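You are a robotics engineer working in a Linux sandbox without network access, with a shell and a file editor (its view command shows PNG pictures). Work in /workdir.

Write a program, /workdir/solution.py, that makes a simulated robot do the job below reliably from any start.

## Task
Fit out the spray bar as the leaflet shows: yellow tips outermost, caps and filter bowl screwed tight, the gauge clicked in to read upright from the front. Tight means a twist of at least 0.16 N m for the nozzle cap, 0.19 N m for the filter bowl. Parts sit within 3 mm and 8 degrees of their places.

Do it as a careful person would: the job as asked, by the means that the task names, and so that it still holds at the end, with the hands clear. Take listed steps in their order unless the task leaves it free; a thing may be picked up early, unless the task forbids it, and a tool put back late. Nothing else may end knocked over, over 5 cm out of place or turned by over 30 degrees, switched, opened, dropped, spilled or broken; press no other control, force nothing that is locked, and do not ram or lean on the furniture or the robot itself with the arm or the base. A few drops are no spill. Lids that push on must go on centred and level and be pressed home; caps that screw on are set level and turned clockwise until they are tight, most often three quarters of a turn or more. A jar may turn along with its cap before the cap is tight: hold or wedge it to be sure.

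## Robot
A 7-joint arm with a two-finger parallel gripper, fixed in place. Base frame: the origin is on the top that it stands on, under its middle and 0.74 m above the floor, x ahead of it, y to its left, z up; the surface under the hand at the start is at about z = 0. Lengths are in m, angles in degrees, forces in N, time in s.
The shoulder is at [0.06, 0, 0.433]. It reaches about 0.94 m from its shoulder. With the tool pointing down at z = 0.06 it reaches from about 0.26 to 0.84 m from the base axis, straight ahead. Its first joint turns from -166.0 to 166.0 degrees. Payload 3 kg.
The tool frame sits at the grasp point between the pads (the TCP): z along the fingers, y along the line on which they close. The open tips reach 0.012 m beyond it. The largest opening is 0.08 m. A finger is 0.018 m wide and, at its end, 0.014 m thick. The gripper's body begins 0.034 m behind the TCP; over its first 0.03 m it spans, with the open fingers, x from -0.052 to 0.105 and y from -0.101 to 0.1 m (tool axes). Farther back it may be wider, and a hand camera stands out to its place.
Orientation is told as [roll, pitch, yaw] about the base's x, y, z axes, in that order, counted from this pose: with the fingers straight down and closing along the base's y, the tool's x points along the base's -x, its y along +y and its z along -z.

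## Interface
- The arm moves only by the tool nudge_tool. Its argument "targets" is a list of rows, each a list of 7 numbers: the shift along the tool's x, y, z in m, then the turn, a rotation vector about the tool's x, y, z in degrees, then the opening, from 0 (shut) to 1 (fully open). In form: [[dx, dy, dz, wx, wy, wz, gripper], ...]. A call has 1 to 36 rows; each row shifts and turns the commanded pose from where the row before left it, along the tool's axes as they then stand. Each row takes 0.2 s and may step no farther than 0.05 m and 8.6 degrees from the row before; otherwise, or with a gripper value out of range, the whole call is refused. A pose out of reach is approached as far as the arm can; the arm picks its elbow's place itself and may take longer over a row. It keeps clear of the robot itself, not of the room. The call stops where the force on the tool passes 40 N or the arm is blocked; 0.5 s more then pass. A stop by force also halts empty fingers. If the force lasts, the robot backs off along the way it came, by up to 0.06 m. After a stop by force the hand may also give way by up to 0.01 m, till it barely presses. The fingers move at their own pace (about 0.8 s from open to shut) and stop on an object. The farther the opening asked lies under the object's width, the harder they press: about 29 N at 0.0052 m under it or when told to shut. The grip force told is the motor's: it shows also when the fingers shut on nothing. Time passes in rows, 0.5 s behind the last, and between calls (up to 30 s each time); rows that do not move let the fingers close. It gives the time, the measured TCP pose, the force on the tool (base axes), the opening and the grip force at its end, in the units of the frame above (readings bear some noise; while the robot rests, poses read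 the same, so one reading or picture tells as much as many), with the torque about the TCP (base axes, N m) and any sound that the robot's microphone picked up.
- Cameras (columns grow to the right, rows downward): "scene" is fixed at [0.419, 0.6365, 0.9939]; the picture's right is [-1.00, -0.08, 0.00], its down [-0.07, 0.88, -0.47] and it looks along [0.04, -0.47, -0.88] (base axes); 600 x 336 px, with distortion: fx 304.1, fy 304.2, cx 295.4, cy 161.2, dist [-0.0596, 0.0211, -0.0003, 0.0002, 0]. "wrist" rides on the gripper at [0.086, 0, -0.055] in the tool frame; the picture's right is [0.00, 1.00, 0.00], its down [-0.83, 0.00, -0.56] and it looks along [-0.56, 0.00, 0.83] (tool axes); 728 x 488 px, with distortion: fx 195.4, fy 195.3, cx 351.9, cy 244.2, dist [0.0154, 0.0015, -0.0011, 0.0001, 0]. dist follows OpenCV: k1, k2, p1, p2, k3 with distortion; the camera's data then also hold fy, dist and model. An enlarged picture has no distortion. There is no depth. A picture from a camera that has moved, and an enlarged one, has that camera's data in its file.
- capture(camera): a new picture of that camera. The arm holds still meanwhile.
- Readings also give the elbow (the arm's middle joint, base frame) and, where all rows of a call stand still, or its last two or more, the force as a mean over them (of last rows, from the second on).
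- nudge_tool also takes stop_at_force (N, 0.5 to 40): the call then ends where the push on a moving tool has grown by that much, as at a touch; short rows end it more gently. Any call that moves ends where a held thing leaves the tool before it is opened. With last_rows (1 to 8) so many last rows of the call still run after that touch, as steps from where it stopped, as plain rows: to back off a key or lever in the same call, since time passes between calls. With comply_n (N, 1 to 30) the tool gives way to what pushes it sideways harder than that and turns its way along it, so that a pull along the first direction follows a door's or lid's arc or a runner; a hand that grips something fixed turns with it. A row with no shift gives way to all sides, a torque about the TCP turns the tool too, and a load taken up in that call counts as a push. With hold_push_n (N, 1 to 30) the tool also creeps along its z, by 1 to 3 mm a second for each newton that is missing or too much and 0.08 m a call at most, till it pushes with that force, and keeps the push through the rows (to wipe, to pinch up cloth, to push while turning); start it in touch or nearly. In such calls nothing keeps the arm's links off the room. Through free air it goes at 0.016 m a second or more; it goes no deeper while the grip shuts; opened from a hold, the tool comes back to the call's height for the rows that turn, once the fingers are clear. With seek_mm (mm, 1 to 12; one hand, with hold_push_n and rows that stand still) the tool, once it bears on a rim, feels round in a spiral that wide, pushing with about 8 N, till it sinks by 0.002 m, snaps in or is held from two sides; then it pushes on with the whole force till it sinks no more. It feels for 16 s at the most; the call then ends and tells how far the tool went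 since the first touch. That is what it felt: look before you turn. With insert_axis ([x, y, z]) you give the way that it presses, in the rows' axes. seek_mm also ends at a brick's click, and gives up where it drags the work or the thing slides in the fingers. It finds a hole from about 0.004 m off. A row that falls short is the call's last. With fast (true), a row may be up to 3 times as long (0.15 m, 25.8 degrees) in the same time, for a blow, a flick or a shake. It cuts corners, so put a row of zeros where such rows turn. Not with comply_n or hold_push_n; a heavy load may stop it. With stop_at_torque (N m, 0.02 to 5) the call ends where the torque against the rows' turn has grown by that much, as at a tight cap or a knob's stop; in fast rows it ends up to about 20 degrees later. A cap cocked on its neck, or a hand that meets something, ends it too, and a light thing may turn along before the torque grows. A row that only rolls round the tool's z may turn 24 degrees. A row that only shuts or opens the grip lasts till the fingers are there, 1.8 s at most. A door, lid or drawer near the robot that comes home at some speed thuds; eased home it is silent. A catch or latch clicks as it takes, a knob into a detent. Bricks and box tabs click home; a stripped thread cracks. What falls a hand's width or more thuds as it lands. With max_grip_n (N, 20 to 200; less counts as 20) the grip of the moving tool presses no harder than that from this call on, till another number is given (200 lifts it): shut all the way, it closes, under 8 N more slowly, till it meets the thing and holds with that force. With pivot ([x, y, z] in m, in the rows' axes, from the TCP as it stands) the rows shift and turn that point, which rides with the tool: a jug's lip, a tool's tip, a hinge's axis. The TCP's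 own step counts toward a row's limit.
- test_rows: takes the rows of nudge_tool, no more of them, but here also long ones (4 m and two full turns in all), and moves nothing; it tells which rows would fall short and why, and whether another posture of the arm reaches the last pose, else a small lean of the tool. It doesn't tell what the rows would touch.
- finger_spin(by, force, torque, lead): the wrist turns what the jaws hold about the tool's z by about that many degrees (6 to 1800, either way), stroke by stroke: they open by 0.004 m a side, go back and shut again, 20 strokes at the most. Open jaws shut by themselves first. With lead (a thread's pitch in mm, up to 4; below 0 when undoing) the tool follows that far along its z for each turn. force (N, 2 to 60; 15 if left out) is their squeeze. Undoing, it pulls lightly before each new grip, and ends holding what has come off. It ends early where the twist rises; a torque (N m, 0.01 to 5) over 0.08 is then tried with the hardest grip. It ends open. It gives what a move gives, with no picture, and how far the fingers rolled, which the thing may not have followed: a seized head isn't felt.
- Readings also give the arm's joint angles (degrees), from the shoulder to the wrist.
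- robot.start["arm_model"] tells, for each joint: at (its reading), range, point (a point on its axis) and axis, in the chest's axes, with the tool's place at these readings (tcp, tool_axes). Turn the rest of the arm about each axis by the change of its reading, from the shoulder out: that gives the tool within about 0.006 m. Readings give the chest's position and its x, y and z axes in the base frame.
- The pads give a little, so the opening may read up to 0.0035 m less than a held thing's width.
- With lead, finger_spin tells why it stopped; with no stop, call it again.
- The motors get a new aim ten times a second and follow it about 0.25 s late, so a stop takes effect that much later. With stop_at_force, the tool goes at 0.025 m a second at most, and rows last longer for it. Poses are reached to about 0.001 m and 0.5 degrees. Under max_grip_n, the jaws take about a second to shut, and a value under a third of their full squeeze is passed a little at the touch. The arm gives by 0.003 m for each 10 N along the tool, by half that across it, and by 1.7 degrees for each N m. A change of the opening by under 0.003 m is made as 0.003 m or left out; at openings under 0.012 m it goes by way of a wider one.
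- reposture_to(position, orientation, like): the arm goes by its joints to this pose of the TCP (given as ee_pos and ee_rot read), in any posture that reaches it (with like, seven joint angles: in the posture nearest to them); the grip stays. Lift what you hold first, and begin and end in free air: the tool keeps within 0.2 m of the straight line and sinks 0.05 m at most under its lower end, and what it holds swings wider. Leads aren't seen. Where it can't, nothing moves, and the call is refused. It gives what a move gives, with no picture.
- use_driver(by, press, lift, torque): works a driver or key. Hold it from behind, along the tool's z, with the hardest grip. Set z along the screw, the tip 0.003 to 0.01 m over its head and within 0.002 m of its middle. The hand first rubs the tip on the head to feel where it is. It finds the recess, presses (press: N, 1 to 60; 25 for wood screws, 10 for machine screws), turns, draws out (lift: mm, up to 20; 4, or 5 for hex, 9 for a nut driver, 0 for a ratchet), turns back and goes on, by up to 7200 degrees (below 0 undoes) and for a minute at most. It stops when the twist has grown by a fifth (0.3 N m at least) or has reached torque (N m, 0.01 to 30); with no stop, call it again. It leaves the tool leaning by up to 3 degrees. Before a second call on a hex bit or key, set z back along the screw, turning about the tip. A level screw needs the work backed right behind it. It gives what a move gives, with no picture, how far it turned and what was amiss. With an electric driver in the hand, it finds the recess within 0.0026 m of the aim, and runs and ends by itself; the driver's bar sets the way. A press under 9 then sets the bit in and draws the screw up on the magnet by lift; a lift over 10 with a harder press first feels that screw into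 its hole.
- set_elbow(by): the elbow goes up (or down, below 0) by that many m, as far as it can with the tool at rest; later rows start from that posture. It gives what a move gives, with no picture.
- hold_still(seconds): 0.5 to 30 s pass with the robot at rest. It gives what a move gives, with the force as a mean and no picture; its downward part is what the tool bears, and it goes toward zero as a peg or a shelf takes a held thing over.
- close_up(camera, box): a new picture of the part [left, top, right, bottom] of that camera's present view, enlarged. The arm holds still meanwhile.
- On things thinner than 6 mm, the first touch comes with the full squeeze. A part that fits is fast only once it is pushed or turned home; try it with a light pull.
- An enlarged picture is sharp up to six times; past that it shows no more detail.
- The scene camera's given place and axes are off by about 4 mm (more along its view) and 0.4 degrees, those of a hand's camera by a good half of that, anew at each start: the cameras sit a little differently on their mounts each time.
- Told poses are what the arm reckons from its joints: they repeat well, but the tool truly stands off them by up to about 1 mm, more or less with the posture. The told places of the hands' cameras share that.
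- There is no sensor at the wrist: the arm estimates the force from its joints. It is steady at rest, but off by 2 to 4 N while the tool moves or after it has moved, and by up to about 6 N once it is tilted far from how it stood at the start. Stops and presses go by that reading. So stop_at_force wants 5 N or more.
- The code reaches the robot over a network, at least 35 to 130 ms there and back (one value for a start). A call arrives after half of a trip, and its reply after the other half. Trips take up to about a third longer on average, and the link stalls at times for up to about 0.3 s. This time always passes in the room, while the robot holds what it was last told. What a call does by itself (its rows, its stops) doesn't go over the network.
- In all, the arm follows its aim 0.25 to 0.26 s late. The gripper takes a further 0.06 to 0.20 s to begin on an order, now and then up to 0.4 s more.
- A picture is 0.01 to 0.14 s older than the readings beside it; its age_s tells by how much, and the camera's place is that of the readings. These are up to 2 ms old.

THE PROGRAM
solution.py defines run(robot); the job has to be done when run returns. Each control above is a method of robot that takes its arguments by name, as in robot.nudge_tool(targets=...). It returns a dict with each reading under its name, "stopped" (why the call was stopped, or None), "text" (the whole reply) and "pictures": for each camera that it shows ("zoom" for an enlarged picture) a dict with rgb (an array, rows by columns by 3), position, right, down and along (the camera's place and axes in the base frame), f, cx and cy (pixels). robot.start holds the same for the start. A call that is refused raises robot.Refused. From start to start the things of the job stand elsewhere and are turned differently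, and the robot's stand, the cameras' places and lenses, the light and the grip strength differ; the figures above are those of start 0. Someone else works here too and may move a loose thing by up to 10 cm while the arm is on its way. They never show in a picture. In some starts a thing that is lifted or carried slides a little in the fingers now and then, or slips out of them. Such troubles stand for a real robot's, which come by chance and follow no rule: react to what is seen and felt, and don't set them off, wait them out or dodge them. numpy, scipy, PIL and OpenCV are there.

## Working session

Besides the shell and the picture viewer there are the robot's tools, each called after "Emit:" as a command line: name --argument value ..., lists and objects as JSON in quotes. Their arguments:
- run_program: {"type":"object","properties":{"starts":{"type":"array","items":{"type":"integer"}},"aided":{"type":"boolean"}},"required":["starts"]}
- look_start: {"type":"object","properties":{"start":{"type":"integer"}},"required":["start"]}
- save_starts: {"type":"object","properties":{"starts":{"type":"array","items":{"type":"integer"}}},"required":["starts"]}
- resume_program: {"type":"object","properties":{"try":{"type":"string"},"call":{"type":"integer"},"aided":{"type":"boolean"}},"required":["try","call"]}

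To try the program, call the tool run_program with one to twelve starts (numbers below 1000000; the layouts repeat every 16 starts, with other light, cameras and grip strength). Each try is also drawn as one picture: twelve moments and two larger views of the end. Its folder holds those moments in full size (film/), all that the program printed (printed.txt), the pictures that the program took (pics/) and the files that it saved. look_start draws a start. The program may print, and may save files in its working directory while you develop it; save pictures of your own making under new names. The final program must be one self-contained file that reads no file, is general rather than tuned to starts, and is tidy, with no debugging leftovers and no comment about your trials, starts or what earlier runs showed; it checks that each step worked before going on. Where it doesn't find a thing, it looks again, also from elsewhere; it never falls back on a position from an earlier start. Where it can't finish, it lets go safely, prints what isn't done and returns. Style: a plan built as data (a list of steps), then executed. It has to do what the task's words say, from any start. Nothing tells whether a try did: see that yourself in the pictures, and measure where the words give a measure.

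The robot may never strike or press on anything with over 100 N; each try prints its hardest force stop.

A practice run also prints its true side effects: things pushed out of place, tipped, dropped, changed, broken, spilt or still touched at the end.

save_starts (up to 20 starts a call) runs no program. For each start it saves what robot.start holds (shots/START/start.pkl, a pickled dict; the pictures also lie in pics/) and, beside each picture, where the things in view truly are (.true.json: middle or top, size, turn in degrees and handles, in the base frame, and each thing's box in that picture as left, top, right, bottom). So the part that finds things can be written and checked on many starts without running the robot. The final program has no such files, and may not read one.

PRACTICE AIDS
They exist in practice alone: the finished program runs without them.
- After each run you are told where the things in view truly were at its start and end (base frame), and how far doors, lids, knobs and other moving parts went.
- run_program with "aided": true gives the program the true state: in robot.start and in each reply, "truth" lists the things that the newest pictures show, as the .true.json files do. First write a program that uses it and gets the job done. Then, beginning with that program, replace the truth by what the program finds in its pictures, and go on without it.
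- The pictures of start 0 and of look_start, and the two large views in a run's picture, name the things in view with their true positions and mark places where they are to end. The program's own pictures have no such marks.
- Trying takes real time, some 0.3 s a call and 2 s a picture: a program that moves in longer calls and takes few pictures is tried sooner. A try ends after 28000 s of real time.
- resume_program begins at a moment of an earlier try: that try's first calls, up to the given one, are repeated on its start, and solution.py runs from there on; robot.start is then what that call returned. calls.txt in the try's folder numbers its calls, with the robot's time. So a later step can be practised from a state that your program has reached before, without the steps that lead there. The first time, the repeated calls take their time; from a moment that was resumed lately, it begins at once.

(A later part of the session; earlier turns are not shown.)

```bash
cd /workdir && cat src/b_vision.py
```

```text
# ---------------------------------------------------------------- pictures

# Mixes of log red, green and blue that make a colour stand out against the bench.
CHANNELS = {
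    'red': (1., -1., 0.),
    'yellow': (0.7, 0.3, -1.),
    'blue': (-0.7, -0.3, 1.),
    'green': (-0.8, 1., -0.2),
    'dark': (-1 / 3, -1 / 3, -1 / 3),
    'light': (1 / 3, 1 / 3, 1 / 3),
    'pale': (1.2, -1.8, 1.2),
}


class View:
    """A picture, the frame of its camera (right, down, along) and the boxes of the hand that are in its way."""

    def __init__(self, picture, camera, blockers=()):
        self.camera, self.blockers, self.channels = camera, list(blockers), {}
        self.focal = np.array([picture['f'], picture.get('fy', picture['f'])])
        self.centre = np.array([picture['cx'], picture['cy']])
        self.dist = np.array(picture.get('dist', np.zeros(5)), float)
        self.size = np.array(picture['rgb'].shape[1::-1])
        self.log = np.log(cv2.GaussianBlur(picture['rgb'].astype(np.float32), (0, 0), 0.7) + 8)

    def project(self, points):
        local = self.camera.inner(points)
        depth = np.maximum(local[..., 2], 1e-3)
        x, y = np.clip(local[..., 0] / depth, -5, 5), np.clip(local[..., 1] / depth, -5, 5)
        k1, k2, p1, p2, k3 = self.dist
        r2 = x * x + y * y
        gain = 1 + r2 * (k1 + r2 * (k2 + r2 * k3))
        bent = [x * gain + 2 * p1 * x * y + p2 * (r2 + 2 * x * x), y * gain + 2 * p2 * x * y + p1 * (r2 + 2 * y * y)]
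        return np.stack(bent, -1) * self.focal + self.centre

    def shows(self, points, margin=0.001):
        pixels = self.project(points)
        shown = ((pixels > 3) & (pixels < self.size - 4)).all(-1) & (self.camera.inner(points)[..., 2] > 0.01)
        for box in self.blockers:
            shown &= ~box.hides(self.camera.origin, points, margin)
        return shown

    def pixels_per_metre(self, point):
        return self.focal[0] / self.camera.inner(point)[2]

    def channel(self, name):
        if name not in self.channels:
            self.channels[name] = self.log @ np.float32(CHANNELS[name])
        return self.channels[name]

    def point_at(self, pixel, height):
        """The point of that height which a pixel shows."""
        lens = np.array([[self.focal[0], 0, self.centre[0]], [0, self.focal[1], self.centre[1]], [0, 0, 1]])
        way = self.camera.axes @ np.r_[cv2.undistortPoints(np.array([[pixel]], float), lens, self.dist).ravel(), 1]
        return self.camera.origin + way * (height - self.camera.origin[2]) / min(way[2], -0.05)

    def cover(self, solids, above=-0.005):
        """The pixels that the solids cover, as far as they stand above a height."""
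        mask = np.zeros(self.size[::-1], np.uint8)
        for solid in solids:
            points = solid.skin(0.02)
            points = points[(self.camera.inner(points)[:, 2] > 0.015) & (points[:, 2] > above)]
            if len(points) > 2:
                cv2.fillConvexPoly(mask, cv2.convexHull(np.round(self.project(points)).astype(np.int32)), 1)
        return mask > 0


def sample(image, pixels):
    return ndimage.map_coordinates(image, [pixels[..., 1], pixels[..., 0]], order=1, mode='nearest')


def find_edges(view, image, points, tangents, outward, reach):
    """For points of a contour: the steepest outward fall of the image nearby, as pixels, normals and strengths."""
    pixels = view.project(points)
    normals = unit(view.project(points + 1e-5 * tangents) - pixels)[:, ::-1] * (1, -1)
    normals *= np.sign(((view.project(points + 1e-5 * outward) - pixels) * normals).sum(1))[:, None]
    steps = np.arange(-reach - 1.5, reach + 1.6, 0.5)
    profile = sample(image, pixels[:, None] + steps[:, None] * normals[:, None])
    fall = profile[:, :-4] + profile[:, 1:-3] - profile[:, 3:-1] - profile[:, 4:]
    steps = steps[2:-2]
    best = (fall * (1 - 0.3 * (steps / reach) ** 2))[:, 1:-1].argmax(1) + 1
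    before, peak, after = (fall[np.arange(len(best)), best + k] for k in (-1, 0, 1))
    offset = steps[best] + 0.5 * np.clip(0.5 * (before - after) / np.minimum(before - 2 * peak + after, -1e-6), -1, 1)
    return pixels + offset[:, None] * normals, normals, peak / 2


def solve(residuals, count):
    """One Gauss-Newton step from zero."""
    now = residuals(np.zeros(count))
    slopes = np.stack([(residuals(step) - now) / 1e-3 for step in np.eye(count) * 1e-3], 1)
    return -np.linalg.lstsq(slopes, now, rcond=None)[0]


class Shape:
    """A solid of revolution. Its outline is a list of (radius, height, coloured) in mm, where coloured
    tells whether the stretch that ends there stands out in the channel. Where the flanks mirror
    their surroundings, the rims alone make the contour."""

    def __init__(self, channel, outline, contrast=0.12, flanks=True):
        table = np.array(outline, float)
        self.channel, self.contrast, self.flanks = channel, contrast, flanks
        self.r, self.z, self.coloured = table[:, 0] * MM, table[:, 1] * MM, table[1:, 2] > 0
        self.radius, self.height = self.r.max(), self.z.max()

    def lowest_point(self, pose):
        return pose.foot[2] + (self.z * pose.axis[2] - self.r * np.hypot(*pose.axis[:2])).min()

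    def rims(self, pose):
        """Points round all corners of the outline."""
        return np.vstack([Cylinder(Pose(pose.at(z), pose.axis), r, 0).skin(1) for r, z in zip(self.r, self.z)])

    def looks_coloured(self, eye, points):
        """Whether the rays from the eye through the points first meet a coloured stretch (all in own axes)."""
        way = points - eye
        nearest, coloured = np.full(len(points), np.inf), np.zeros(len(points), bool)
        with np.errstate(all='ignore'):
            for r0, z0, r1, z1, flag in zip(self.r, self.z, self.r[1:], self.z[1:], self.coloured):
                if z0 == z1:
                    t = (z0 - eye[2]) / way[:, 2]
                    r = np.linalg.norm(eye[:2] + t[:, None] * way[:, :2], axis=1)
                    hits = [(t, (r - r0) * (r - r1) <= 0)]
                else:
                    slope = (r1 - r0) / (z1 - z0)
                    start, gain = r0 + slope * (eye[2] - z0), slope * way[:, 2]
                    a = (way[:, :2] ** 2).sum(1) - gain ** 2
                    b = way[:, :2] @ eye[:2] - start * gain
                    root = np.sqrt(b * b - a * (eye[:2] @ eye[:2] - start ** 2))
                    hits = [(t, (eye[2] + t * way[:, 2] - z0) * (eye[2] + t * way[:, 2] - z1) <= 0)
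                            for t in ((-b - root) / a, (-b + root) / a)]
                for t, valid in hits:
                    first = valid & (t > 0) & (t < nearest)
                    nearest[first], coloured[first] = t[first], flag
        return coloured

    def contour(self, pose, view):
        """The visible border of the coloured area: points, tangents and outward directions."""
        across = unit(np.cross(pose.axis, view.camera.origin - pose.foot + 1e-7))
        frame = Frame(pose.foot, np.stack([np.cross(across, pose.axis), across, pose.axis], 1))
        eye = frame.inner(view.camera.origin)
        pitch = (self.radius + self.height) / 50
        points, tangents = [], []
        for r, z in zip(self.r, self.z):
            angles = np.linspace(0, 2 * np.pi, int(2 * np.pi * r / pitch), endpoint=False)
            points.append(np.stack([r * np.cos(angles), r * np.sin(angles), z + 0 * angles], 1))
            tangents.append(np.stack([-np.sin(angles), np.cos(angles), 0 * angles], 1))
        for r0, z0, r1, z1 in zip(self.r, self.z, self.r[1:], self.z[1:]):
            cosine = 2 if z0 == z1 else (r0 + (r1 - r0) / (z1 - z0) * (eye[2] - z0)) / max(eye[0], 1e-9)
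            if self.flanks and abs(cosine) < 1:
                shares = np.arange(0.5, abs(z1 - z0) / pitch)[:, None] * pitch / abs(z1 - z0)
                for side in (-1, 1):
                    radial = np.array([cosine, side * np.sqrt(1 - cosine ** 2), 0])
                    a, b = radial * r0 + UP * z0, radial * r1 + UP * z1
                    points.append(a + (b - a) * shares)
                    tangents.append(unit(b - a) + 0 * shares)
        points, tangents = np.vstack(points), np.vstack(tangents)
        aside = unit(np.cross(tangents, points - eye))
        left, right = (self.looks_coloured(eye, points + side * 3e-5 * aside) for side in (-1, 1))
        keep = (left != right) & view.shows(frame.outer(points))
        outward = np.where(left[:, None], aside, -aside)
        return frame.outer(points[keep]), tangents[keep] @ frame.axes.T, outward[keep] @ frame.axes.T

    def search(self, pose, view, span, plane=np.eye(3)[:2]):
        """The best of a grid of shifts of the pose in a plane, and how well its contour lies on edges."""
        points, _, outward = (array[::2] for array in self.contour(pose, view))
        if len(points) < 8:
            return pose, 0.
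        image, score = view.channel(self.channel), 0.
        while span > 0.0003:
            pitch = span / 6
            shifts = lattice(*[np.arange(-6, 7) * pitch] * 2) @ plane
            aside = outward * max(0.8 * pitch, 1.2 / view.pixels_per_metre(pose.foot))
            inside, outside = (sample(image, view.project(points + shifts[:, None] + side * aside)) for side in (-1, 1))
            scores = np.clip((inside - outside) / (3 * self.contrast), -1, 1).mean(1)
            score, shift = scores.max(), shifts[scores.argmax()]
            pose, points, span = Pose(pose.foot + shift, pose.axis), points + shift, span / 4
        return pose, score

    def likeness(self, pose, view):
        """The share of the contour that has the colour inside it and not outside."""
        points, _, outward = self.contour(pose, view)
        if len(points) < 12:
            return 0.
        image, aside = view.channel(self.channel), outward * max(0.8 * MM, 1.5 / view.pixels_per_metre(pose.foot))
        inside, outside = (sample(image, view.project(points + side * aside)) for side in (-1, 1))
        return float(np.mean(inside - outside > 1.5 * self.contrast))

    def sight(self, pose, view, reach):
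        """Points of the contour, each with the pixel where its edge shows, the edge's normal and its strength."""
        points, tangents, outward = self.contour(pose, view)
        return points, *find_edges(view, view.channel(self.channel), points, tangents, outward, reach)

    def fit(self, pose, view, shift_doubt, turn_doubt=(0, 0, 0), axes=np.eye(3), expected=None, hinge=None):
        """Fits the contour to the edges of a view. The doubts (m and degrees, in the given axes) tell how far
        it may stray from the expected pose, turning about the height of the hinge. Gives the pose and
        the share of the contour that lies on edges."""
        expected, hinge = expected or pose, hinge or self.height / 2
        doubts = np.r_[shift_doubt, np.radians(turn_doubt), 0.4] + 1e-9
        swell, quality = 0., 0.
        for reach in (9, 6, 4, 3, 2.5, 2.5):
            points, edges, normals, strength = self.sight(pose, view, reach)
            if len(points) < 12:
                return pose, 0.
            hub, pixels = pose.at(hinge), view.project(points)
            strayed = np.r_[(hub - expected.at(hinge)) @ axes, np.cross(expected.axis, pose.axis) @ axes, swell]
            error = ((edges - pixels) * normals).sum(1) - swell
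            moves = [axis + 0 * points for axis in axes.T] + [np.cross(axis, points - hub) for axis in axes.T]
            slopes = np.stack([((view.project(points + 1e-6 * move) - pixels) * normals).sum(1) / 1e-6
                               for move in moves] + [np.ones(len(points))], 1)
            sharp = np.clip(strength / self.contrast - 0.5, 0, 1)
            weight = np.sqrt(sharp / (1 + (3 * error / reach) ** 2) * 50 / len(points))
            step = doubts * np.linalg.lstsq(np.vstack([np.eye(7), slopes * doubts * weight[:, None]]),
                                            np.r_[-strayed / doubts, error * weight], rcond=None)[0]
            axis = turn(np.degrees(axes @ step[3:6])) @ pose.axis
            pose = Pose(hub + axes @ step[:3] - axis * hinge, axis)
            swell, quality = swell + step[6], float(np.mean((np.abs(error) < 1.8) & (strength > self.contrast)))
        return pose, quality

    def locate(self, pose, view, span, turn_doubt=(0, 0, 0), height_doubt=0.0015):
        """The pose within a span of the given one that fits a view, and the likeness there."""
        pose, _ = self.fit(self.search(pose, view, span)[0], view, (0.003, 0.003, height_doubt), turn_doubt)
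        return pose, self.likeness(pose, view)

    def follow(self, expected, view, play):
        """The pose of a part in the fingers, which may have slid down between them or turned about the pads."""
        pads, axes = view.tool.outer(PAD_MIDDLE), tool_axes(bearing(view.tool.axes[:, 1]) - 90)
        hinge = (pads - expected.foot) @ expected.axis
        pose, quality = self.fit(expected, view, (0.0002, 0.0004, 0.0002), (0.3, 0.5, 0.3), axes)
        if self.likeness(pose, view) > 0.6 and np.linalg.norm((pose.foot - expected.foot) @ axes[:, ::2]) < play:
            return expected
        plane, doubts = axes.T[::2] * [[0.25], [1]], (0.0006, 0.0004, 0.003)
        starts = [self.search(Pose(pads + rotation @ (expected.foot - pads), rotation @ expected.axis), view, 0.01, plane)
                  for rotation in turn(np.arange(-40, 41, 5)[:, None] * axes[:, 1])]
        slid = self.fit(starts[len(starts) // 2][0], view, doubts, (0.3, 0.3, 0.3), axes, expected, hinge)
        turned = self.fit(max(starts, key=lambda start: start[1])[0], view, doubts, (0.3, 6, 0.3), axes, expected, hinge)
        return (pose, slid[0], turned[0])[np.argmax([quality - 0.05, slid[1], turned[1] - 0.15])]


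def disc(radius):
    return Shape('dark', [(0, 0, 0), (radius, 0, 1)])


class Dial(Shape):
    """The gauge. Its case is a mirror, so it is known by its white face with the hub, the needle and the ticks
    or, where that is turned away, by its brass stem."""
    FACE, HUB = Shape('light', [(0, 0, 0), (23.5, 0, 1)], 0.1), disc(2.25)
    TICK_ANGLES, TICK_RADII = -13. * np.arange(21), np.where(np.arange(21) % 5, 20., 19.35) * MM

    def shows_face(self, pose, view):
        return angle_between(pose.axis, view.camera.origin - pose.at(self.height)) < 68

    def on_face(self, pose, radii, angles):
        across = unit(np.cross(pose.axis, [0.48, 0.64, 0.6]))
        angles = np.radians(angles)[..., None]
        directions = across * np.cos(angles) + np.cross(pose.axis, across) * np.sin(angles)
        return pose.at(self.height) + np.asarray(radii)[..., None] * directions

    def ticks(self, pose, view):
        """The angle of the scale's zero, and where each tick shows and how clearly."""
        spokes = self.on_face(pose, np.linspace(0.006, 0.015, 12), np.arange(360.)[:, None])
        zero = ndimage.gaussian_filter1d(sample(view.channel('red'), view.project(spokes)).mean(1), 3, mode='wrap').argmax()
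        radii, sides = np.arange(17, 23.1, 0.15)[:, None] * MM, np.linspace(-6, 6, 33)
        dark = sample(view.channel('dark'), view.project(self.on_face(pose, radii, zero + self.TICK_ANGLES[:, None, None] + sides)))
        dark -= np.median(dark, 2, keepdims=True)
        strength = dark.max((1, 2))
        weight = np.maximum(dark - 0.4 * strength[:, None, None], 1e-9)
        radius, side = ((weight * value).sum((1, 2)) / weight.sum((1, 2)) for value in (radii, sides))
        points = self.on_face(pose, radius, zero + self.TICK_ANGLES + side)
        return zero + np.median(side), points, strength * ((weight > 1e-6).mean((1, 2)) < 0.2)

    def needle(self, pose, view):
        return self.on_face(pose, 1., self.ticks(pose, view)[0]) - pose.at(self.height)

    def sight(self, pose, view, reach):
        if not self.shows_face(pose, view):
            return super().sight(pose, view, reach)
        zero, found, strength = self.ticks(pose, view)
        points = self.on_face(pose, self.TICK_RADII, zero + self.TICK_ANGLES)
        shown = np.repeat(np.flatnonzero(view.shows(points)), 4)
        normals = np.resize([[1., 0.], [0., 1.], [-1., 0.], [0., -1.]], (len(shown), 2))
        return points[shown], view.project(found[shown]), normals, strength[shown]

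    def legibility(self, pose, view):
        """The share of the ticks that show where they should."""
        if not self.shows_face(pose, view):
            return 0.
        points, pixels, _, strength = self.sight(pose, view, 0)
        near = np.linalg.norm(view.project(points) - pixels, axis=1) < 0.8 * MM * view.pixels_per_metre(pose.foot)
        return float(np.mean(near & (strength > self.contrast))) if len(points) > 24 else 0.

    def likeness(self, pose, view):
        if not self.shows_face(pose, view):
            return super().likeness(pose, view)
        return max(self.legibility(pose, view), self.FACE.likeness(Pose(pose.at(self.height), pose.axis), view))

    def search(self, pose, view, span, plane=np.eye(3)[:2]):
        if not self.shows_face(pose, view):
            return super().search(pose, view, span, plane)
        face, score = self.FACE.search(Pose(pose.at(self.height), pose.axis), view, span, plane)
        hub, _ = self.HUB.search(face, view, 0.004, plane)
        by_face, by_hub = (Pose(top.at(-self.height), pose.axis) for top in (face, hub))
        legibility = self.legibility(by_hub, view)
        return by_hub if legibility > 0.3 else by_face, (score + legibility) / 2

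    def fit(self, pose, view, *doubts):
        fitted, quality = super().fit(pose, view, *doubts)
        return fitted if quality > 0.4 else pose, quality


def pad_edges():
    """Edges of the black pads of the open hand, in the tool frame: points, tangents and outward directions."""
    shares = np.linspace(0, 1, 14)[:, None]
    rows = []
    for side in (-1, 1):
        for a, b, outward in (((-9, 41, -5.35), (-9, 46, -5.35), (0, 0, -1)),
                              ((9, 42.5, 9.4), (9, 47.5, 9.4), (0, 0, 1)),
                              ((9, 49.3, -4), (9, 49.3, 7), (0, 1, 0))):
            a, b, outward = (np.array(vector) * (1, side, 1) for vector in (a, b, outward))
            rows.append(np.stack([(a + (b - a) * shares) * MM, unit(b - a) + 0 * shares, outward + 0 * shares]))
    return np.concatenate(rows, 1)


def fit_mount(pictures, told):
    """The camera's true frame in the tool frame, from pictures of the open fingers, and the share of edges found."""
    points, tangents, outward = pad_edges()
    views = [View(picture, told) for picture in pictures]
    images = [view.channel('dark') for view in views]
    doubts = np.array([2 * MM] * 3 + [0.15] * 3)

    def place(change):
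        for view in views:
            view.camera = Frame(told.origin + change[:3] * doubts[:3], turn(change[3:] * doubts[3:]) @ told.axes)

    def contrast(change):
        place(change)
        return sum(np.clip(sample(image, view.project(points - outward * 0.6 * MM))
                           - sample(image, view.project(points + outward * 0.6 * MM)), -0.5, 0.5).sum()
                   for view, image in zip(views, images))

    shifts = lattice(np.arange(-3.6, 3.7, 0.4), np.arange(-3.6, 3.7, 0.4), np.arange(-7, 7.1, 1)) @ told.axes.T
    change = max((np.r_[shift, 0, 0, 0] for shift in shifts), key=contrast)
    for reach in (6, 4, 3, 2.5, 2.5):
        place(change)
        found = [find_edges(view, image, points, tangents, outward, reach) for view, image in zip(views, images)]

        def errors(step):
            place(change + step)
            return np.concatenate([((view.project(points) - edges) * normals).sum(1)
                                   for view, (edges, normals, _) in zip(views, found)])

        sharp = np.concatenate([strength for _, _, strength in found]) > 0.15
        weight = sharp * np.sqrt(1 / (1 + (4 * errors(0) / reach) ** 2) / len(views))
        change = change + solve(lambda step: np.r_[errors(step) * weight, change + step], 6)
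    quality = np.mean(sharp & (np.abs(errors(0)) < 1))
    return views[0].camera, quality


def tint_of(view):
    """Red against green and green against blue, which shadows leave alone."""
    return view.log[..., :2] - view.log[..., 1:]


def bench_tint(views):
    """The tint of the bench's green top: the commonest one among the greenish pixels."""
    tints = np.vstack([tint_of(view)[::4, ::4].reshape(-1, 2) for view in views])
    greenness = tints[:, 1] - tints[:, 0]
    return np.median(tints[greenness > np.percentile(greenness, 90) - 0.1], 0)


def sort_pixels(view, bench):
    """Masks of the colours that matter, given the bench's tint."""
    tint, light = tint_of(view) - np.float32(bench), view.channel('light')
    masks = {'bench': np.linalg.norm(tint, axis=-1) < 0.14}
    for name, direction, strength in (('red', -9, 0.65), ('yellow', 63, 0.45), ('green', 147, 0.33), ('blue', -125, 0.45),
                                      ('neutral', -45, 0.13)):
        along, across = tint @ level(direction)[:2], tint @ level(direction + 90)[:2]
        masks[name] = (along > strength) & (np.abs(across) < 0.5 * along + 0.05)
    small = [cv2.resize(np.float32(image), None, fx=0.125, fy=0.125, interpolation=cv2.INTER_AREA)
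             for image in (masks['bench'] * light, masks['bench'])]
    lit, share = (cv2.GaussianBlur(image, (0, 0), 3) + 1e-3 * image.mean() + 1e-9 for image in small)
    light = light - cv2.resize(lit / share, light.shape[::-1])
    masks['black'] = (light < -0.45) & (np.linalg.norm(tint, axis=-1) < 0.45) & ((light < -0.9) | ~masks['bench'])
    masks['pale'] = masks['neutral'] & ~masks['red'] & (light > -0.1)
    masks['grey'] = masks['neutral'] & (light < 0)
    masks['other'] = ~masks['bench']
    return masks
```

```bash
cd /workdir && cat src/c_bench.py src/d_arm.py
```

```text
# ---------------------------------------------------------------- the parts and the bar

@dataclass(eq=False)
class Kind:
    """A kind of part. Heights are in m from its foot; entry, catch and seat are heights of its foot above the bench."""
    name: str
    count: int
    shape: Shape            # as seen loose
    colour: str             # the mask that shows it
    mark: float             # the height of what that mask shows
    width: float            # where it is gripped
    grip: float             # the height for the middle of the pads
    lowest: float           # the pads stay above this height
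    entry: float            # where it begins to overlap what it goes onto
    catch: float            # below this it has found its way in
    seat: float             # where it belongs
    guide: tuple            # the shape of what it goes onto, and the height of that
    held: Shape = None      # as seen in the hand, if that differs
    fitted: Shape = None    # as seen on the bar, if that differs
    tilts: tuple = (0,)     # how far its axis rises when it lies on its side
    squeeze: float = 0.     # the opening that holds it
    torque: float = 0.      # the twist to screw it on with
    push: float = 7.        # the force to seat it with
    stride: float = 0.      # the opening with which the fingertips press it home
    slack: float = 0.       # how far it may tilt when it is let go on the bench
    play: float = 0.0006    # how far it may seem to shift in the fingers without having slid

    def __post_init__(self):
        self.held, self.fitted = self.held or self.shape, self.fitted or self.shape
        self.waist = self.shape.z[np.abs(2 * self.shape.r - self.width) < 0.0006][[0, -1]]


STRAINER_HEAD = [(10.5, 24, 1), (10.5, 32, 1), (5.2, 32, 1), (5.2, 41, 1), (3.9, 43, 1), (0, 43, 1)]
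TIP_OUTLINE = [(0, 0, 0), (10.5, 0, 1), (10.5, 3.1, 1), (9.7, 4, 1), (7.8, 4, 1), (7.8, 17.6, 1), (4.9, 22, 1), (2.5, 22, 1),
               (0, 22, 0)]
SEAL_OUTLINE = [(0, 0, 0), (9.9, 0, 1), (10.5, 0.6, 1), (10.5, 3.4, 1), (9.9, 4, 1)]
ELEMENT_HEAD = [(13, 42, 0), (13, 54.5, 1), (11.6, 56, 1), (0, 56, 1)]
PORT_BORE, NECK_BORE, COUPLER_BORE = (disc(7.05), 0.0735), (disc(13.6), 0.0590), (disc(5.3), 0.0650)
BARE_STRAINER = Shape('red', [(0, 24, 0), *STRAINER_HEAD])
SEALED_STRAINER = Shape('red', [(0, 24, 0), *STRAINER_HEAD[:2], (10.5, 35.4, 0), (9.9, 36, 0), (5.2, 36, 0), *STRAINER_HEAD[3:]])
COVERED_STRAINER = Shape('red', [(0, 24, 0), *STRAINER_HEAD[:2], (10.5, 40, 0), (0, 40, 0)])
STANDING_ELEMENT = Shape('green', [(0, 20, 0), (13, 20, 0), *ELEMENT_HEAD], 0.08)

STRAINER = Kind('strainer', 4, Shape('red', [(0, 0, 0), (5.5, 0, 1), (6.5, 1.5, 1), (6.5, 6.2, 1), (6.5, 20, 0), (6.5, 24, 1),
                                             *STRAINER_HEAD]),
                'red', mark=0.031, width=0.021, grip=0.0335, lowest=0.025, entry=0.074, catch=0.060, seat=0.050,
                guide=PORT_BORE, fitted=BARE_STRAINER, tilts=(10,))
SEAL = Kind('seal', 4, Shape('dark', [*SEAL_OUTLINE, (0, 4, 1)], 0.25),
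            'black', mark=0.003, width=0.021, grip=0.005, lowest=-0.002, entry=0.093, catch=0.089, seat=0.082,
            guide=(BARE_STRAINER, 0.050), tilts=(), squeeze=0.0195, stride=0.013,
            held=Shape('dark', [(5.7, 0, 0), *SEAL_OUTLINE[1:], (5.7, 4, 1), (5.7, 0, 1)], 0.25),
            fitted=Shape('dark', [*SEAL_OUTLINE, (5.2, 4, 1), (5.2, 9, 0), (3.9, 11, 0), (0, 11, 0)]))
YELLOW_TIP, BLUE_TIP = (
    Kind(f'{colour} tip', 2, Shape(colour, TIP_OUTLINE, flanks=False), colour, mark=0.010, width=0.0156, grip=0.014,
         lowest=0.0054, entry=0.093, catch=0.090, seat=0.086, guide=(SEALED_STRAINER, 0.050), tilts=(-10,), slack=22)
    for colour in ('yellow', 'blue'))
CAP = Kind('cap', 4, Shape('dark', [(0, 0, 0), (16.4, 0, 1), (17.05, 2, 1), (17.05, 24.3, 1), (16.6, 25, 1), (16.6, 27, 1),
                                    (15.8, 28, 1), (0, 28, 1)]),
           'black', mark=0.020, width=0.034, grip=0.017, lowest=0.005, entry=0.108, catch=0.078, seat=0.0655,
           guide=(COVERED_STRAINER, 0.050), torque=0.28, slack=22, play=0.001)
ELEMENT = Kind('filter element', 1, Shape('green', [(0, 0, 0), (11.6, 0, 1), (13, 1.5, 1), (13, 14, 1), *ELEMENT_HEAD], 0.08),
               'green', mark=0.050, width=0.026, grip=0.046, lowest=0.036, entry=0.060, catch=0.052, seat=0.044,
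               guide=NECK_BORE, fitted=STANDING_ELEMENT)
BOWL = Kind('filter bowl', 1, Shape('pale', [(0, 0, 0), (23.4, 0, 1), (23.4, 17.2, 1), (21.3, 17.2, 1), (21.2, 55.6, 1),
                                             (17.2, 60, 1), (13.9, 61, 1), (0, 61, 1)], 0.06),
            'pale', mark=0.025, width=0.0425, grip=0.040, lowest=0.025, entry=0.100, catch=0.064, seat=0.0515,
            guide=(STANDING_ELEMENT, 0.044), tilts=(-3,), torque=0.32, slack=10, play=0.0016)
GAUGE = Kind('gauge', 1, Dial('yellow', [(0, 0, 0), (3.8, 0, 1), (4.8, 1, 1), (4.8, 18, 1), (8, 18, 1), (8, 26, 1), (25, 26, 0),
                                         (25, 48, 0), (0, 48, 0)]),
             'pale', mark=0.048, width=0.050, grip=0.039, lowest=0.028, entry=0.066, catch=0.056, seat=0.048,
             guide=COUPLER_BORE, tilts=(0, 38), push=26., stride=0.034)
KINDS = (STRAINER, SEAL, YELLOW_TIP, BLUE_TIP, CAP, ELEMENT, GAUGE, BOWL)

# The bar's frame: from the filter neck along the bar, and away from its label. Sockets: place, radius, top, bore.
SOCKETS = {'neck': (0., 0.018, 0.060, NECK_BORE), 'coupler': (0.337, 0.011, 0.066, COUPLER_BORE),
           **{f'port {k + 1}': (0.0745 + 0.065 * k, 0.015, 0.074, PORT_BORE) for k in range(4)}}
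PEG_HEIGHT, GAUGE_STAND_HEIGHT = 0.015, 0.007
STEM_MARK, STEM_RADIUS = 0.018, 0.008


def patch(xs, ys, height=0.):
    return lattice(xs, ys, [height])


def rim(length, width):
    """Points round a rectangle on the bench."""
    return np.vstack([patch(np.linspace(-0.45, 0.45, 12) * length, [-width / 2, width / 2]),
                      patch([-length / 2, length / 2], np.linspace(-0.4, 0.4, 5) * width)])


# What the fixed things look like from above: points of one height each, their mask, and how much they count.
BAR_LOOK = [(patch(np.linspace(-0.015, 0.32, 14), [-0.01, 0.01], 0.045), 'grey', 1.),
            (rim(0.416, 0.072) + (0.164, 0, 0), 'other', 1.),
            (rim(0.448, 0.104) + (0.164, 0, 0), 'bench', 1.),
            (patch([0.33, 0.337, 0.344], [-0.007, 0, 0.007], 0.06), 'yellow', 0.5)]
TRAY_LOOK = [(rim(0.19, 0.093), 'pale', 1.), (rim(0.218, 0.121), 'bench', 1.)]
LEAFLET_LOOK = [(patch(np.linspace(-0.205, 0.205, 24), [0.005, 0.03]), 'other', 1.),
                (patch(np.linspace(-0.2, 0.2, 24), [-0.005, -0.02]), 'bench', 1.),
                (patch([-0.23, -0.215, 0.215, 0.23], [0.005, 0.015]), 'bench', 0.3)]


class Overview:
    """The masks of several views, laid out on level planes."""
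    CELL, CORNER, CELLS = 0.004, np.array([-0.6, -1.1]), np.array([450, 550])

    def __init__(self, views, tint):
        self.views, self.masks, self.planes = views, [sort_pixels(view, tint) for view in views], {}
        self.places = lattice(*map(np.arange, self.CELLS)) * self.CELL + self.CORNER

    def plane(self, colour, height):
        """Bench is what any view shows as bench; another colour has to show in all views."""
        if (colour, height) not in self.planes:
            points = np.c_[self.places, np.full(len(self.places), height)]
            seen, shown = np.zeros((2, len(points)))
            for view, masks in zip(self.views, self.masks):
                pixels = view.project(points)
                free = ~view.cover([box.grown(0.002) for box in view.blockers + ROBOT_BODY[:2]])
                visible = ndimage.map_coordinates(free, pixels.T[::-1], order=0) & (view.camera.inner(points)[:, 2] > 0.05)
                seen += visible
                shown += visible * sample(np.float32(masks[colour]), pixels)
            plane = np.minimum(shown, 1) if colour == 'bench' else shown / np.maximum(seen, 1)
            self.planes[colour, height] = np.float32(plane).reshape(self.CELLS)
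        return self.planes[colour, height]

    def scores(self, look, places, heading):
        total = 0.
        for points, colour, weight in look:
            cells = (places[:, None] + (points @ turn(UP * heading).T)[:, :2] - self.CORNER) / self.CELL
            total += weight * cv2.remap(self.plane(colour, points[0, 2]), np.float32(cells[..., ::-1]), None,
                                        cv2.INTER_LINEAR).mean(1)
        return total / sum(weight for _, _, weight in look)

    def match(self, look, places, headings):
        """The frame on the bench where a look fits best, and how well."""
        for _ in range(2):
            scores = np.array([self.scores(look, places, heading) for heading in headings])
            row, column = np.unravel_index(scores.argmax(), scores.shape)
            place, heading = places[column], headings[row]
            places, headings = place + lattice(*[np.arange(-12, 13, 2) * MM] * 2), heading + np.arange(-3, 3.1, 0.5)
        return Frame.on_bench(*place, heading), scores.max()

    def where(self, colour, height, stride=2):
        """The places that show a colour."""
        shown = self.plane(colour, height)[::stride, ::stride] > 0.6
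        return self.places.reshape(*self.CELLS, 2)[::stride, ::stride][shown]

    def bench_top(self):
        """The bench's top as a flat box."""
        green = cv2.morphologyEx(np.uint8(self.plane('bench', 0.) > 0.6), cv2.MORPH_OPEN, np.ones((5, 5)))
        labels, _ = ndimage.label(cv2.dilate(green, np.ones((7, 7))))
        largest = (labels == np.bincount(labels[labels > 0]).argmax()) & (green > 0)
        middle, size, heading = cv2.minAreaRect(np.float32(self.places[largest.ravel()]))
        return Box(Frame.on_bench(*middle, heading), np.r_[size, 0] / -2 - UP * 0.1, np.r_[size, 0] / 2)


# ---------------------------------------------------------------- what stands where

@dataclass(eq=False)
class Thing:
    kind: Kind
    pose: Pose
    socket: str = None

    @property
    def solid(self):
        return Cylinder(self.pose, self.kind.shape.radius, self.kind.shape.height)

    @property
    def shape(self):
        return self.kind.fitted if self.socket else self.kind.shape

    def settle(self):
        """Raises a pose that was measured as sunk into the bench."""
        self.pose = Pose(self.pose.foot - UP * min(self.kind.shape.lowest_point(self.pose), 0), self.pose.axis)


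class Bench:
    """The fixed things, the loose parts and the parts on the bar."""

    def __init__(self, views):
        self.tint = bench_tint(views)
        overview = Overview(views, self.tint)
        self.top = overview.bench_top()
        places = overview.where('grey', 0.045)
        places = places[self.holds(places)]
        if not len(places):
            raise Trouble('the spray bar was not found')
        self.bar, bar_score = overview.match(BAR_LOOK, places, np.arange(0, 360, 3))
        heading = bearing(self.bar.axes[:, 0])
        around = self.bar.outer(patch(np.arange(-0.45, 0.65, 0.008), np.arange(-0.3, 0.3, 0.008)))[:, :2]
        tray, tray_score = overview.match(TRAY_LOOK, around, heading + np.arange(-90, 90, 6))
        behind = self.bar.outer(patch(np.arange(-0.3, 0.6, 0.008), np.arange(0.06, 0.33, 0.008)))[:, :2]
        leaflet, leaflet_score = overview.match(LEAFLET_LOOK, behind, heading + np.arange(-30, 31, 3))
        if min(bar_score, tray_score, leaflet_score) < 0.7:
            raise Trouble('the spray bar, the tray or the leaflet was not found')
        self.tray = Box(tray, (-0.102, -0.053, 0), (0.102, 0.053, 0.005))
        self.leaflet = [Box(leaflet @ Frame(np.zeros(3), turn([-30, 0, 0])), (-0.215, -0.003, 0), (0.215, 0.008, 0.31)),
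                        Box(leaflet, (-0.215, 0, 0), (0.215, 0.196, 0.003))]
        self.loose, self.fitted, self.stands = [], [], []

    def holds(self, places, margin=0.):
        """Which places lie on the bench's top."""
        return (np.abs(self.top.frame.inner(np.c_[places, 0 * places[:, 0]]))[:, :2] < self.top.high[:2] - margin).all(1)

    def socket(self, name, height=0.):
        return Pose(self.bar.outer([SOCKETS[name][0], 0, height]), UP)

    def bar_solids(self):
        return [Box(self.bar, (-0.051, -0.043, 0), (0.379, 0.043, 0.005)),
                Box(self.bar, (-0.05, -0.022, 0), (0.357, 0.021, 0.046))] + \
               [Cylinder(self.socket(name), radius, top) for name, (_, radius, top, _) in SOCKETS.items()]

    def walls(self):
        """Walls are taken to stand at every edge of the bench but the robot's."""
        robot = self.top.frame.inner(np.zeros(3))
        sides = sorted(np.vstack([np.eye(3)[:2], -np.eye(3)[:2]]), key=lambda side: np.abs(side) @ self.top.high - side @ robot)
        return [Box(self.top.frame.shifted(self.top.frame.axes @ side * (np.abs(side) @ self.top.high + 2)), [-2] * 3, [2] * 3)
                for side in sides[1:]]

    def obstacles(self, but=None):
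        """Everything that stands on or round the bench, but what shares the axis of a given pose."""
        solids = [*self.bar_solids(), *self.stands, *(thing.solid for thing in self.loose + self.fitted)]
        if but is not None:
            solids = [solid for solid in solids
                      if isinstance(solid, Box) or np.linalg.norm((solid.pose.foot - but.foot)[:2]) > 0.005]
        if but is None or not self.in_tray(but.foot):
            solids.append(Box(self.tray.frame, (-0.08, -0.04, 0), (0.08, 0.04, 0.018)))
        return [*solids, *self.leaflet, self.tray, *self.walls(), *ROBOT_BODY]

    def in_tray(self, point):
        return self.tray.distance(point * (1, 1, 0)) < 0.003

    def screens(self, eye, point, radius, but=None):
        """What may stand in the way of a look at a ball round a point."""
        return [solid for solid in self.obstacles(but or Pose(point, UP)) if solid.hides(eye, point[None], radius)]

    def align_bar(self, sightings):
        """Lays the bar's frame through the sockets that were seen, given as (name, place)."""
        along = np.array([SOCKETS[name][0] for name, _ in sightings])
        if len(along) < 3 or np.ptp(along) < 0.12:
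            raise Trouble('the sockets of the spray bar were not found')
        places = np.array([place[:2] for _, place in sightings])
        heading = bearing((along - along.mean()) @ places)
        self.bar = Frame.on_bench(*np.median(places - along[:, None] * level(heading)[:2], 0), heading)

    def floor(self, kind, point):
        """The height of what a part rests on at a point."""
        if self.in_tray(point):
            return PEG_HEIGHT if kind is SEAL else 0.003
        if kind is GAUGE and (not self.stands or self.stands[0].distance(point * (1, 1, 0)) < 0.001):
            return GAUGE_STAND_HEIGHT
        return 0.004 if self.bar_solids()[0].distance(point * (1, 1, 0)) < 0.001 else 0.

    def resting_poses(self, kind, point, mark):
        """The ways a part may rest with its mark over a point: first upright, then upside down and on its side."""
< truncated lines 258-260 >
...* np.sin(np.radians(tilt))
                 for tilt in kind.tilts for heading in range(0, 360, 15)]
        poses = [Pose(point - axis * mark, axis) for axis in axes]
        return [Pose(pose.foot + UP * (floor - kind.shape.lowest_point(pose)), pose.axis) for pose in poses]

    def identify(self, kind, view, pixel, mark):
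        """The best pose of a part whose mark lies at a pixel, and its quality."""
        shape, found = kind.shape, []
        for pose in self.resting_poses(kind, view.point_at(pixel, mark + PEG_HEIGHT * (kind is SEAL)), mark):
            shift = view.point_at(pixel, pose.at(mark)[2]) - pose.at(mark)
            pose, score = shape.search(Pose(pose.foot + shift, pose.axis), view, 0.014)
            found.append((score, pose))
            if len(found) == 1:
                best = shape.fit(pose, view, (0.004, 0.004, 0.002))
                if best[1] > 0.85:
                    return best
        for _, pose in sorted(found[1:], key=lambda entry: -entry[0])[:3]:
            pose, quality = shape.fit(pose, view, (0.004, 0.004, 0.001), (3, 3, 10) if pose.is_lying else (0, 0, 0))
            if quality > best[1] + 0.08:
                best = pose, quality - 0.08
        return best

    def missing(self, kind):
        return kind.count - sum(thing.kind is kind for thing in self.loose + self.fitted)

    def notice(self, view, zoom, but=None):
        """Brings the list of loose parts up to date with a whole picture; zoom gives enlarged views of it."""
        masks = sort_pixels(view, self.tint)
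        screens = view.cover([box.grown(0.003) for box in (*view.blockers, *ROBOT_BODY[:2], *self.leaflet)])
        bar = self.bar_solids()
        for kind in KINDS:
            neutral = kind.colour in ('black', 'pale')
            hidden = screens | view.cover(bar[:1] * neutral + [bar[1].grown(0.002)] + bar[2:], -0.005 if neutral else kind.mark)
            hidden |= view.cover([self.tray.grown(0.008)] * (kind.colour == 'pale'))
            mask = ndimage.binary_fill_holes(masks[kind.colour]) & ~hidden
            doubtful = [thing for thing in self.loose
                        if thing.kind is kind and thing is not but and self.looks_amiss(thing, view, hidden)]
            self.loose = [thing for thing in self.loose if thing not in doubtful]
            self.find_new(kind, view, zoom, mask, kind.mark, min(kind.shape.radius, 0.015))
            for thing in doubtful:
                spot = view.cover([thing.solid])
                if self.missing(kind) and self.is_vacant(thing.pose.at(kind.mark)) and (spot & mask).sum() > 0.1 * spot.sum():
                    self.loose.append(thing)
        self.find_new(GAUGE, view, zoom, masks['yellow'] & ~screens & ~view.cover(bar[2:]), STEM_MARK, STEM_RADIUS)

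    def looks_amiss(self, thing, view, hidden):
        """Whether a part's place is in plain view, but the part doesn't show there."""
        shape, spot = thing.shape, view.cover([thing.solid])
        others = view.cover([other.solid for other in self.loose + self.fitted if other is not thing])
        if not view.shows(thing.solid.skin(1)).all() or (spot & (hidden | others)).sum() > 0.2 * spot.sum() \
                or np.linalg.norm(thing.pose.foot - view.camera.origin) > 0.4:
            return False
        return shape.likeness(shape.search(thing.pose, view, 0.006)[0], view) < 0.55

    def is_vacant(self, point):
        return all(np.linalg.norm(point - thing.pose.at(thing.kind.mark)) > 0.014 for thing in self.loose)

    def find_new(self, kind, view, zoom, mask, mark, size):
        """Looks closely at the blobs of about that size which no known part accounts for."""
        for _ in range(12):
            if not self.missing(kind):
                return
            known = [Cylinder(Pose(thing.pose.at(-0.004), thing.pose.axis), thing.kind.shape.radius + 0.004, thing.kind.shape.height + 0.008)
                     for thing in self.loose + self.fitted if thing.kind.colour == kind.colour or kind.colour in ('black', 'pale')]
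            mask = mask & ~view.cover(known + self.stands)
            depth = ndimage.gaussian_filter(ndimage.distance_transform_edt(mask), 1)
            peaks = np.argwhere((depth == ndimage.maximum_filter(depth, 7)) & (depth > 0.9))[:, ::-1]
            points = np.array([view.point_at(peak, mark) for peak in peaks]).reshape(-1, 3)
            sizes = (depth[peaks[:, 1], peaks[:, 0]] + 0.7) / np.array([view.pixels_per_metre(point) for point in points])
            likely = np.flatnonzero(self.holds(points[:, :2], 0.008) & (sizes > 0.45 * size) & (sizes < 2.2 * kind.shape.radius))
            if not len(likely):
                return
            index = likely[sizes[likely].argmax()]
            close = zoom(points[index], 0.06 + 1.5 * kind.shape.height)
            close.blockers += self.screens(close.camera.origin, points[index], kind.shape.height)
            pose, quality = self.identify(kind, close, close.project(points[index]), mark)
            if quality > 0.55 and self.is_vacant(pose.at(kind.mark)):
                self.loose.append(Thing(kind, pose))
                if kind is GAUGE and not self.stands:
                    self.stands.append(Cylinder(Pose(pose.foot * (1, 1, 0), UP), 0.034, 0.005))
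                    self.stands.append(Cylinder(Pose(pose.foot * (1, 1, 0), UP), 0.011, 0.028))
            spot = view.cover([Cylinder(Pose(points[index] - UP * size, UP), 1.3 * size, 2 * size)])
            mask = mask & ~spot

# ---------------------------------------------------------------- the arm

class Kinematics:
    """The arm's model, for many postures at once."""

    def __init__(self, start):
        model = start['arm_model']
        chest = Frame(np.array(start['chest position']), np.array(start['chest axes']).T)
        self.rest = np.array(model['at'])
        self.low, self.high = np.array(model['range']).T
        self.points, self.hinges = chest.outer(model['point']), unit(np.array(model['axis']) @ chest.axes.T)
        self.tool = chest @ Frame(np.array(model['tcp']), Rotation.from_matrix(np.array(model['tool_axes']).T).as_matrix())
        self.shoulder = self.points[1]

    def forward(self, postures):
        """TCP, tool axes, and a point and the axis of each joint."""
        rotation, shift = np.tile(np.eye(3), (len(postures), 1, 1)), np.zeros((len(postures), 3))
        points, hinges = [], []
        for point, hinge, angle in zip(self.points, self.hinges, (postures - self.rest).T):
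            points.append(rotation @ point + shift)
            hinges.append(rotation @ hinge)
            rotation = rotation @ turn(angle[:, None] * hinge)
            shift = points[-1] - rotation @ point
        return rotation @ self.tool.origin + shift, rotation @ self.tool.axes, np.stack(points, 1), np.stack(hinges, 1)

    def frames(self, postures):
        return list(map(Frame, *self.forward(postures)[:2]))

    def inverse(self, origins, axes, postures, margin=3.):
        """Postures near the given ones that reach the poses, and which of them do."""
        for _ in range(30):
            tcp, now, points, hinges = self.forward(postures)
            twist = Rotation.from_matrix(axes @ now.transpose(0, 2, 1)).as_rotvec()
            error = np.hstack([origins - tcp, 0.3 * twist])
            slopes = np.concatenate([np.cross(hinges, tcp[:, None] - points), 0.3 * hinges], 2)
            for _ in range(2):
                normal = slopes.transpose(0, 2, 1) @ slopes + 2e-4 * np.eye(6)
                step = np.degrees(slopes @ np.linalg.solve(normal, error[..., None]))[..., 0]
                stuck = ((postures <= self.low + margin) & (step < 0)) | ((postures >= self.high - margin) & (step > 0))
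                slopes = slopes * ~stuck[..., None]
            step *= np.minimum(1, 20 / (np.abs(step).max(1, keepdims=True) + 1e-9))
            postures = np.clip(postures + step, self.low + margin, self.high - margin)
        return postures, np.linalg.norm(error, axis=1) < 3e-4

    def seeds(self, origins, axes):
        """First guesses for each pose: the plain posture, and the wrist swung to either side."""
        azimuth = bearing(origins - self.shoulder)
        heading = bearing(axes[:, :, 1]) - 90
        guesses = []
        for swing in ((0, 0, 0, 0), (-28, 9, -95, 77), (28, -9, 95, -77), (25, -39, -55, 45), (-25, 39, 55, -45)):
            roll = (azimuth - heading + swing[3] + 225) % 360 - 225
            guesses.append(np.stack([azimuth + swing[0], 30 + 0 * roll, swing[1] + 0 * roll, 135 + 0 * roll,
                                     swing[2] + 0 * roll, 15 + 0 * roll, roll], 1))
        return np.clip(np.stack(guesses, 1), self.low, self.high)

    def link_clearance(self, postures, obstacles):
        """How far the links from the elbow to the flange stay from the obstacles."""
        tcp, axes, points, _ = self.forward(postures)
        elbow, wrist, pointing = points[:, 3], points[:, 4], axes[:, :, 2]
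        balls = [(elbow + (wrist - elbow) * share, radius)
                 for share, radius in ((0, 0.09), (0.25, 0.08), (0.5, 0.08), (0.75, 0.085), (1, 0.075))]
        balls += [(tcp - pointing * back, radius) for back, radius in ((0.13, 0.047), (0.17, 0.05), (0.21, 0.055), (0.25, 0.05))]
        centres = np.stack([centre for centre, _ in balls], 1)
        return (clearance(centres, obstacles) - [radius for _, radius in balls]).min(1)


class Arm:
    """Moves the tool and takes pictures. The rows of a move add up on the commanded pose, which aim follows."""

    def __init__(self, robot):
        self.robot, self.model = robot, Kinematics(robot.start)
        self.heard, self.lost_hold = '', False
        self.read(robot.start)
        self.aim, self.opening = self.tool, min(self.gap, 0.08)
        self.lens = robot.start['pictures']['wrist']
        self.told_mount = self.mount = self.tool.inverse() @ self.told_camera(self.lens)

    def read(self, reply):
        self.reply = reply
        axes = Rotation.from_euler('xyz', reply['ee_rot'], degrees=True).as_matrix() @ TOOL_DOWN
        self.tool = Frame(np.array(reply['ee_pos']), axes)
        self.posture, self.gap = np.array(reply['joint angles']), reply['finger_gap']
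        self.heard += str(reply.get('heard') or '')
        self.lost_hold |= 'left the tool' in str(reply['stopped'])
        return reply['stopped']

    def call(self, control, **arguments):
        """Runs a control that leaves the tool wherever it ends."""
        stopped = self.read(getattr(self.robot, control)(**arguments))
        self.aim = self.tool
        return stopped

    def move(self, goal, step=0.03, opening=None, rest=0, **options):
        """Moves the tool along a straight line. Gives the reason if it was stopped."""
        if opening is not None:
            self.opening = opening
        shift = goal.origin - self.aim.origin
        twist = Rotation.from_matrix(self.aim.axes.T @ goal.axes).as_rotvec(degrees=True)
        count = int(max(1, np.ceil(np.linalg.norm(shift) / step), np.ceil(np.linalg.norm(twist) / 6)))
        grip = float(np.clip(self.opening / 0.08, 0, 1))
        rows = [[*(shift / count @ self.aim.axes @ turn(twist * k / count)).tolist(), *(twist / count).tolist(), grip]
                for k in range(count)] + [[0.] * 6 + [grip]] * rest
        for first in range(0, len(rows), 36):
            stopped = self.read(self.robot.nudge_tool(targets=rows[first:first + 36], **options))
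            if stopped:
                self.aim = self.tool
                return stopped
        strayed = np.linalg.norm(self.tool.origin - goal.origin) > 1.3 * MM
        self.aim = self.tool if strayed else goal
        return None

    def reach(self, goal, step=0.03):
        """A move through free air that has to arrive."""
        for _ in range(3):
            stopped = self.move(goal, step)
            if stopped and 'left the tool' not in stopped:
                raise Trouble(f'the arm was stopped ({stopped})')
            if self.aim is goal:
                return
        if np.linalg.norm(self.tool.origin - goal.origin) > 3 * MM:
            raise Trouble('the arm fell short')

    def set_opening(self, opening, **options):
        self.move(self.aim, opening=opening, **options)

    def swing(self, goal, posture, splits=4):
        """Goes to a pose by the joints; in halves, if the whole is refused."""
        angles = Rotation.from_matrix(goal.axes @ TOOL_DOWN).as_euler('xyz', degrees=True)
        try:
            stopped = self.call('reposture_to', position=goal.origin.tolist(), orientation=angles.tolist(),
                                like=posture.tolist())
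        except self.robot.Refused as refusal:
            if not splits:
                raise Trouble(f'the arm refused a move ({refusal})') from None
            halfway = (self.posture + posture) / 2
            self.swing(self.model.frames(halfway[None])[0], halfway, splits - 1)
            return self.swing(goal, posture, splits - 1)
        if stopped or np.linalg.norm(self.tool.origin - goal.origin) > 5 * MM:
            raise Trouble(f'the arm did not arrive ({stopped})')
        self.aim = goal

    @staticmethod
    def told_camera(picture):
        axes = np.stack([picture['right'], picture['down'], picture['along']], 1)
        return Frame(np.array(picture['position']), Rotation.from_matrix(axes).as_matrix())

    def picture(self, point=None, width=None):
        """The wrist camera's whole picture, or one enlarged to show that width around a point."""
        self.read(self.robot.hold_still(seconds=0.5))
        if point is None:
            return self.robot.capture(camera='wrist')['pictures']['wrist']
        whole = View(self.lens, self.tool @ self.mount)
        zoom = np.clip(whole.size[1] / (width * whole.pixels_per_metre(point)), 1.2, 6)
        half = whole.size / zoom / 2
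        middle = np.clip(whole.project(point), half, whole.size - half)
        box = [int(edge) for edge in (*(middle - half), *(middle + half))]
        return self.robot.close_up(camera='wrist', box=box)['pictures']['zoom']

    def blockers(self, tool):
        return [Box(tool @ box.frame, box.low, box.high) for box in finger_boxes(self.gap) + HAND_BODY[:1]]

    def look(self, point=None, width=None):
        picture = self.picture(point, width)
        tool = self.told_camera(picture) @ self.told_mount.inverse()
        view = View(picture, tool @ self.mount, self.blockers(tool))
        view.tool = tool
        return view

    def calibrate(self, pictures, views):
        """Finds the camera's true place from pictures of the open fingers, and corrects the views taken so far."""
        mount, quality = fit_mount(pictures, self.told_mount)
        if quality < 0.5:
            raise Trouble('the fingers were not seen clearly')
        self.mount = mount
        for view in views:
            view.camera = view.tool @ mount
```

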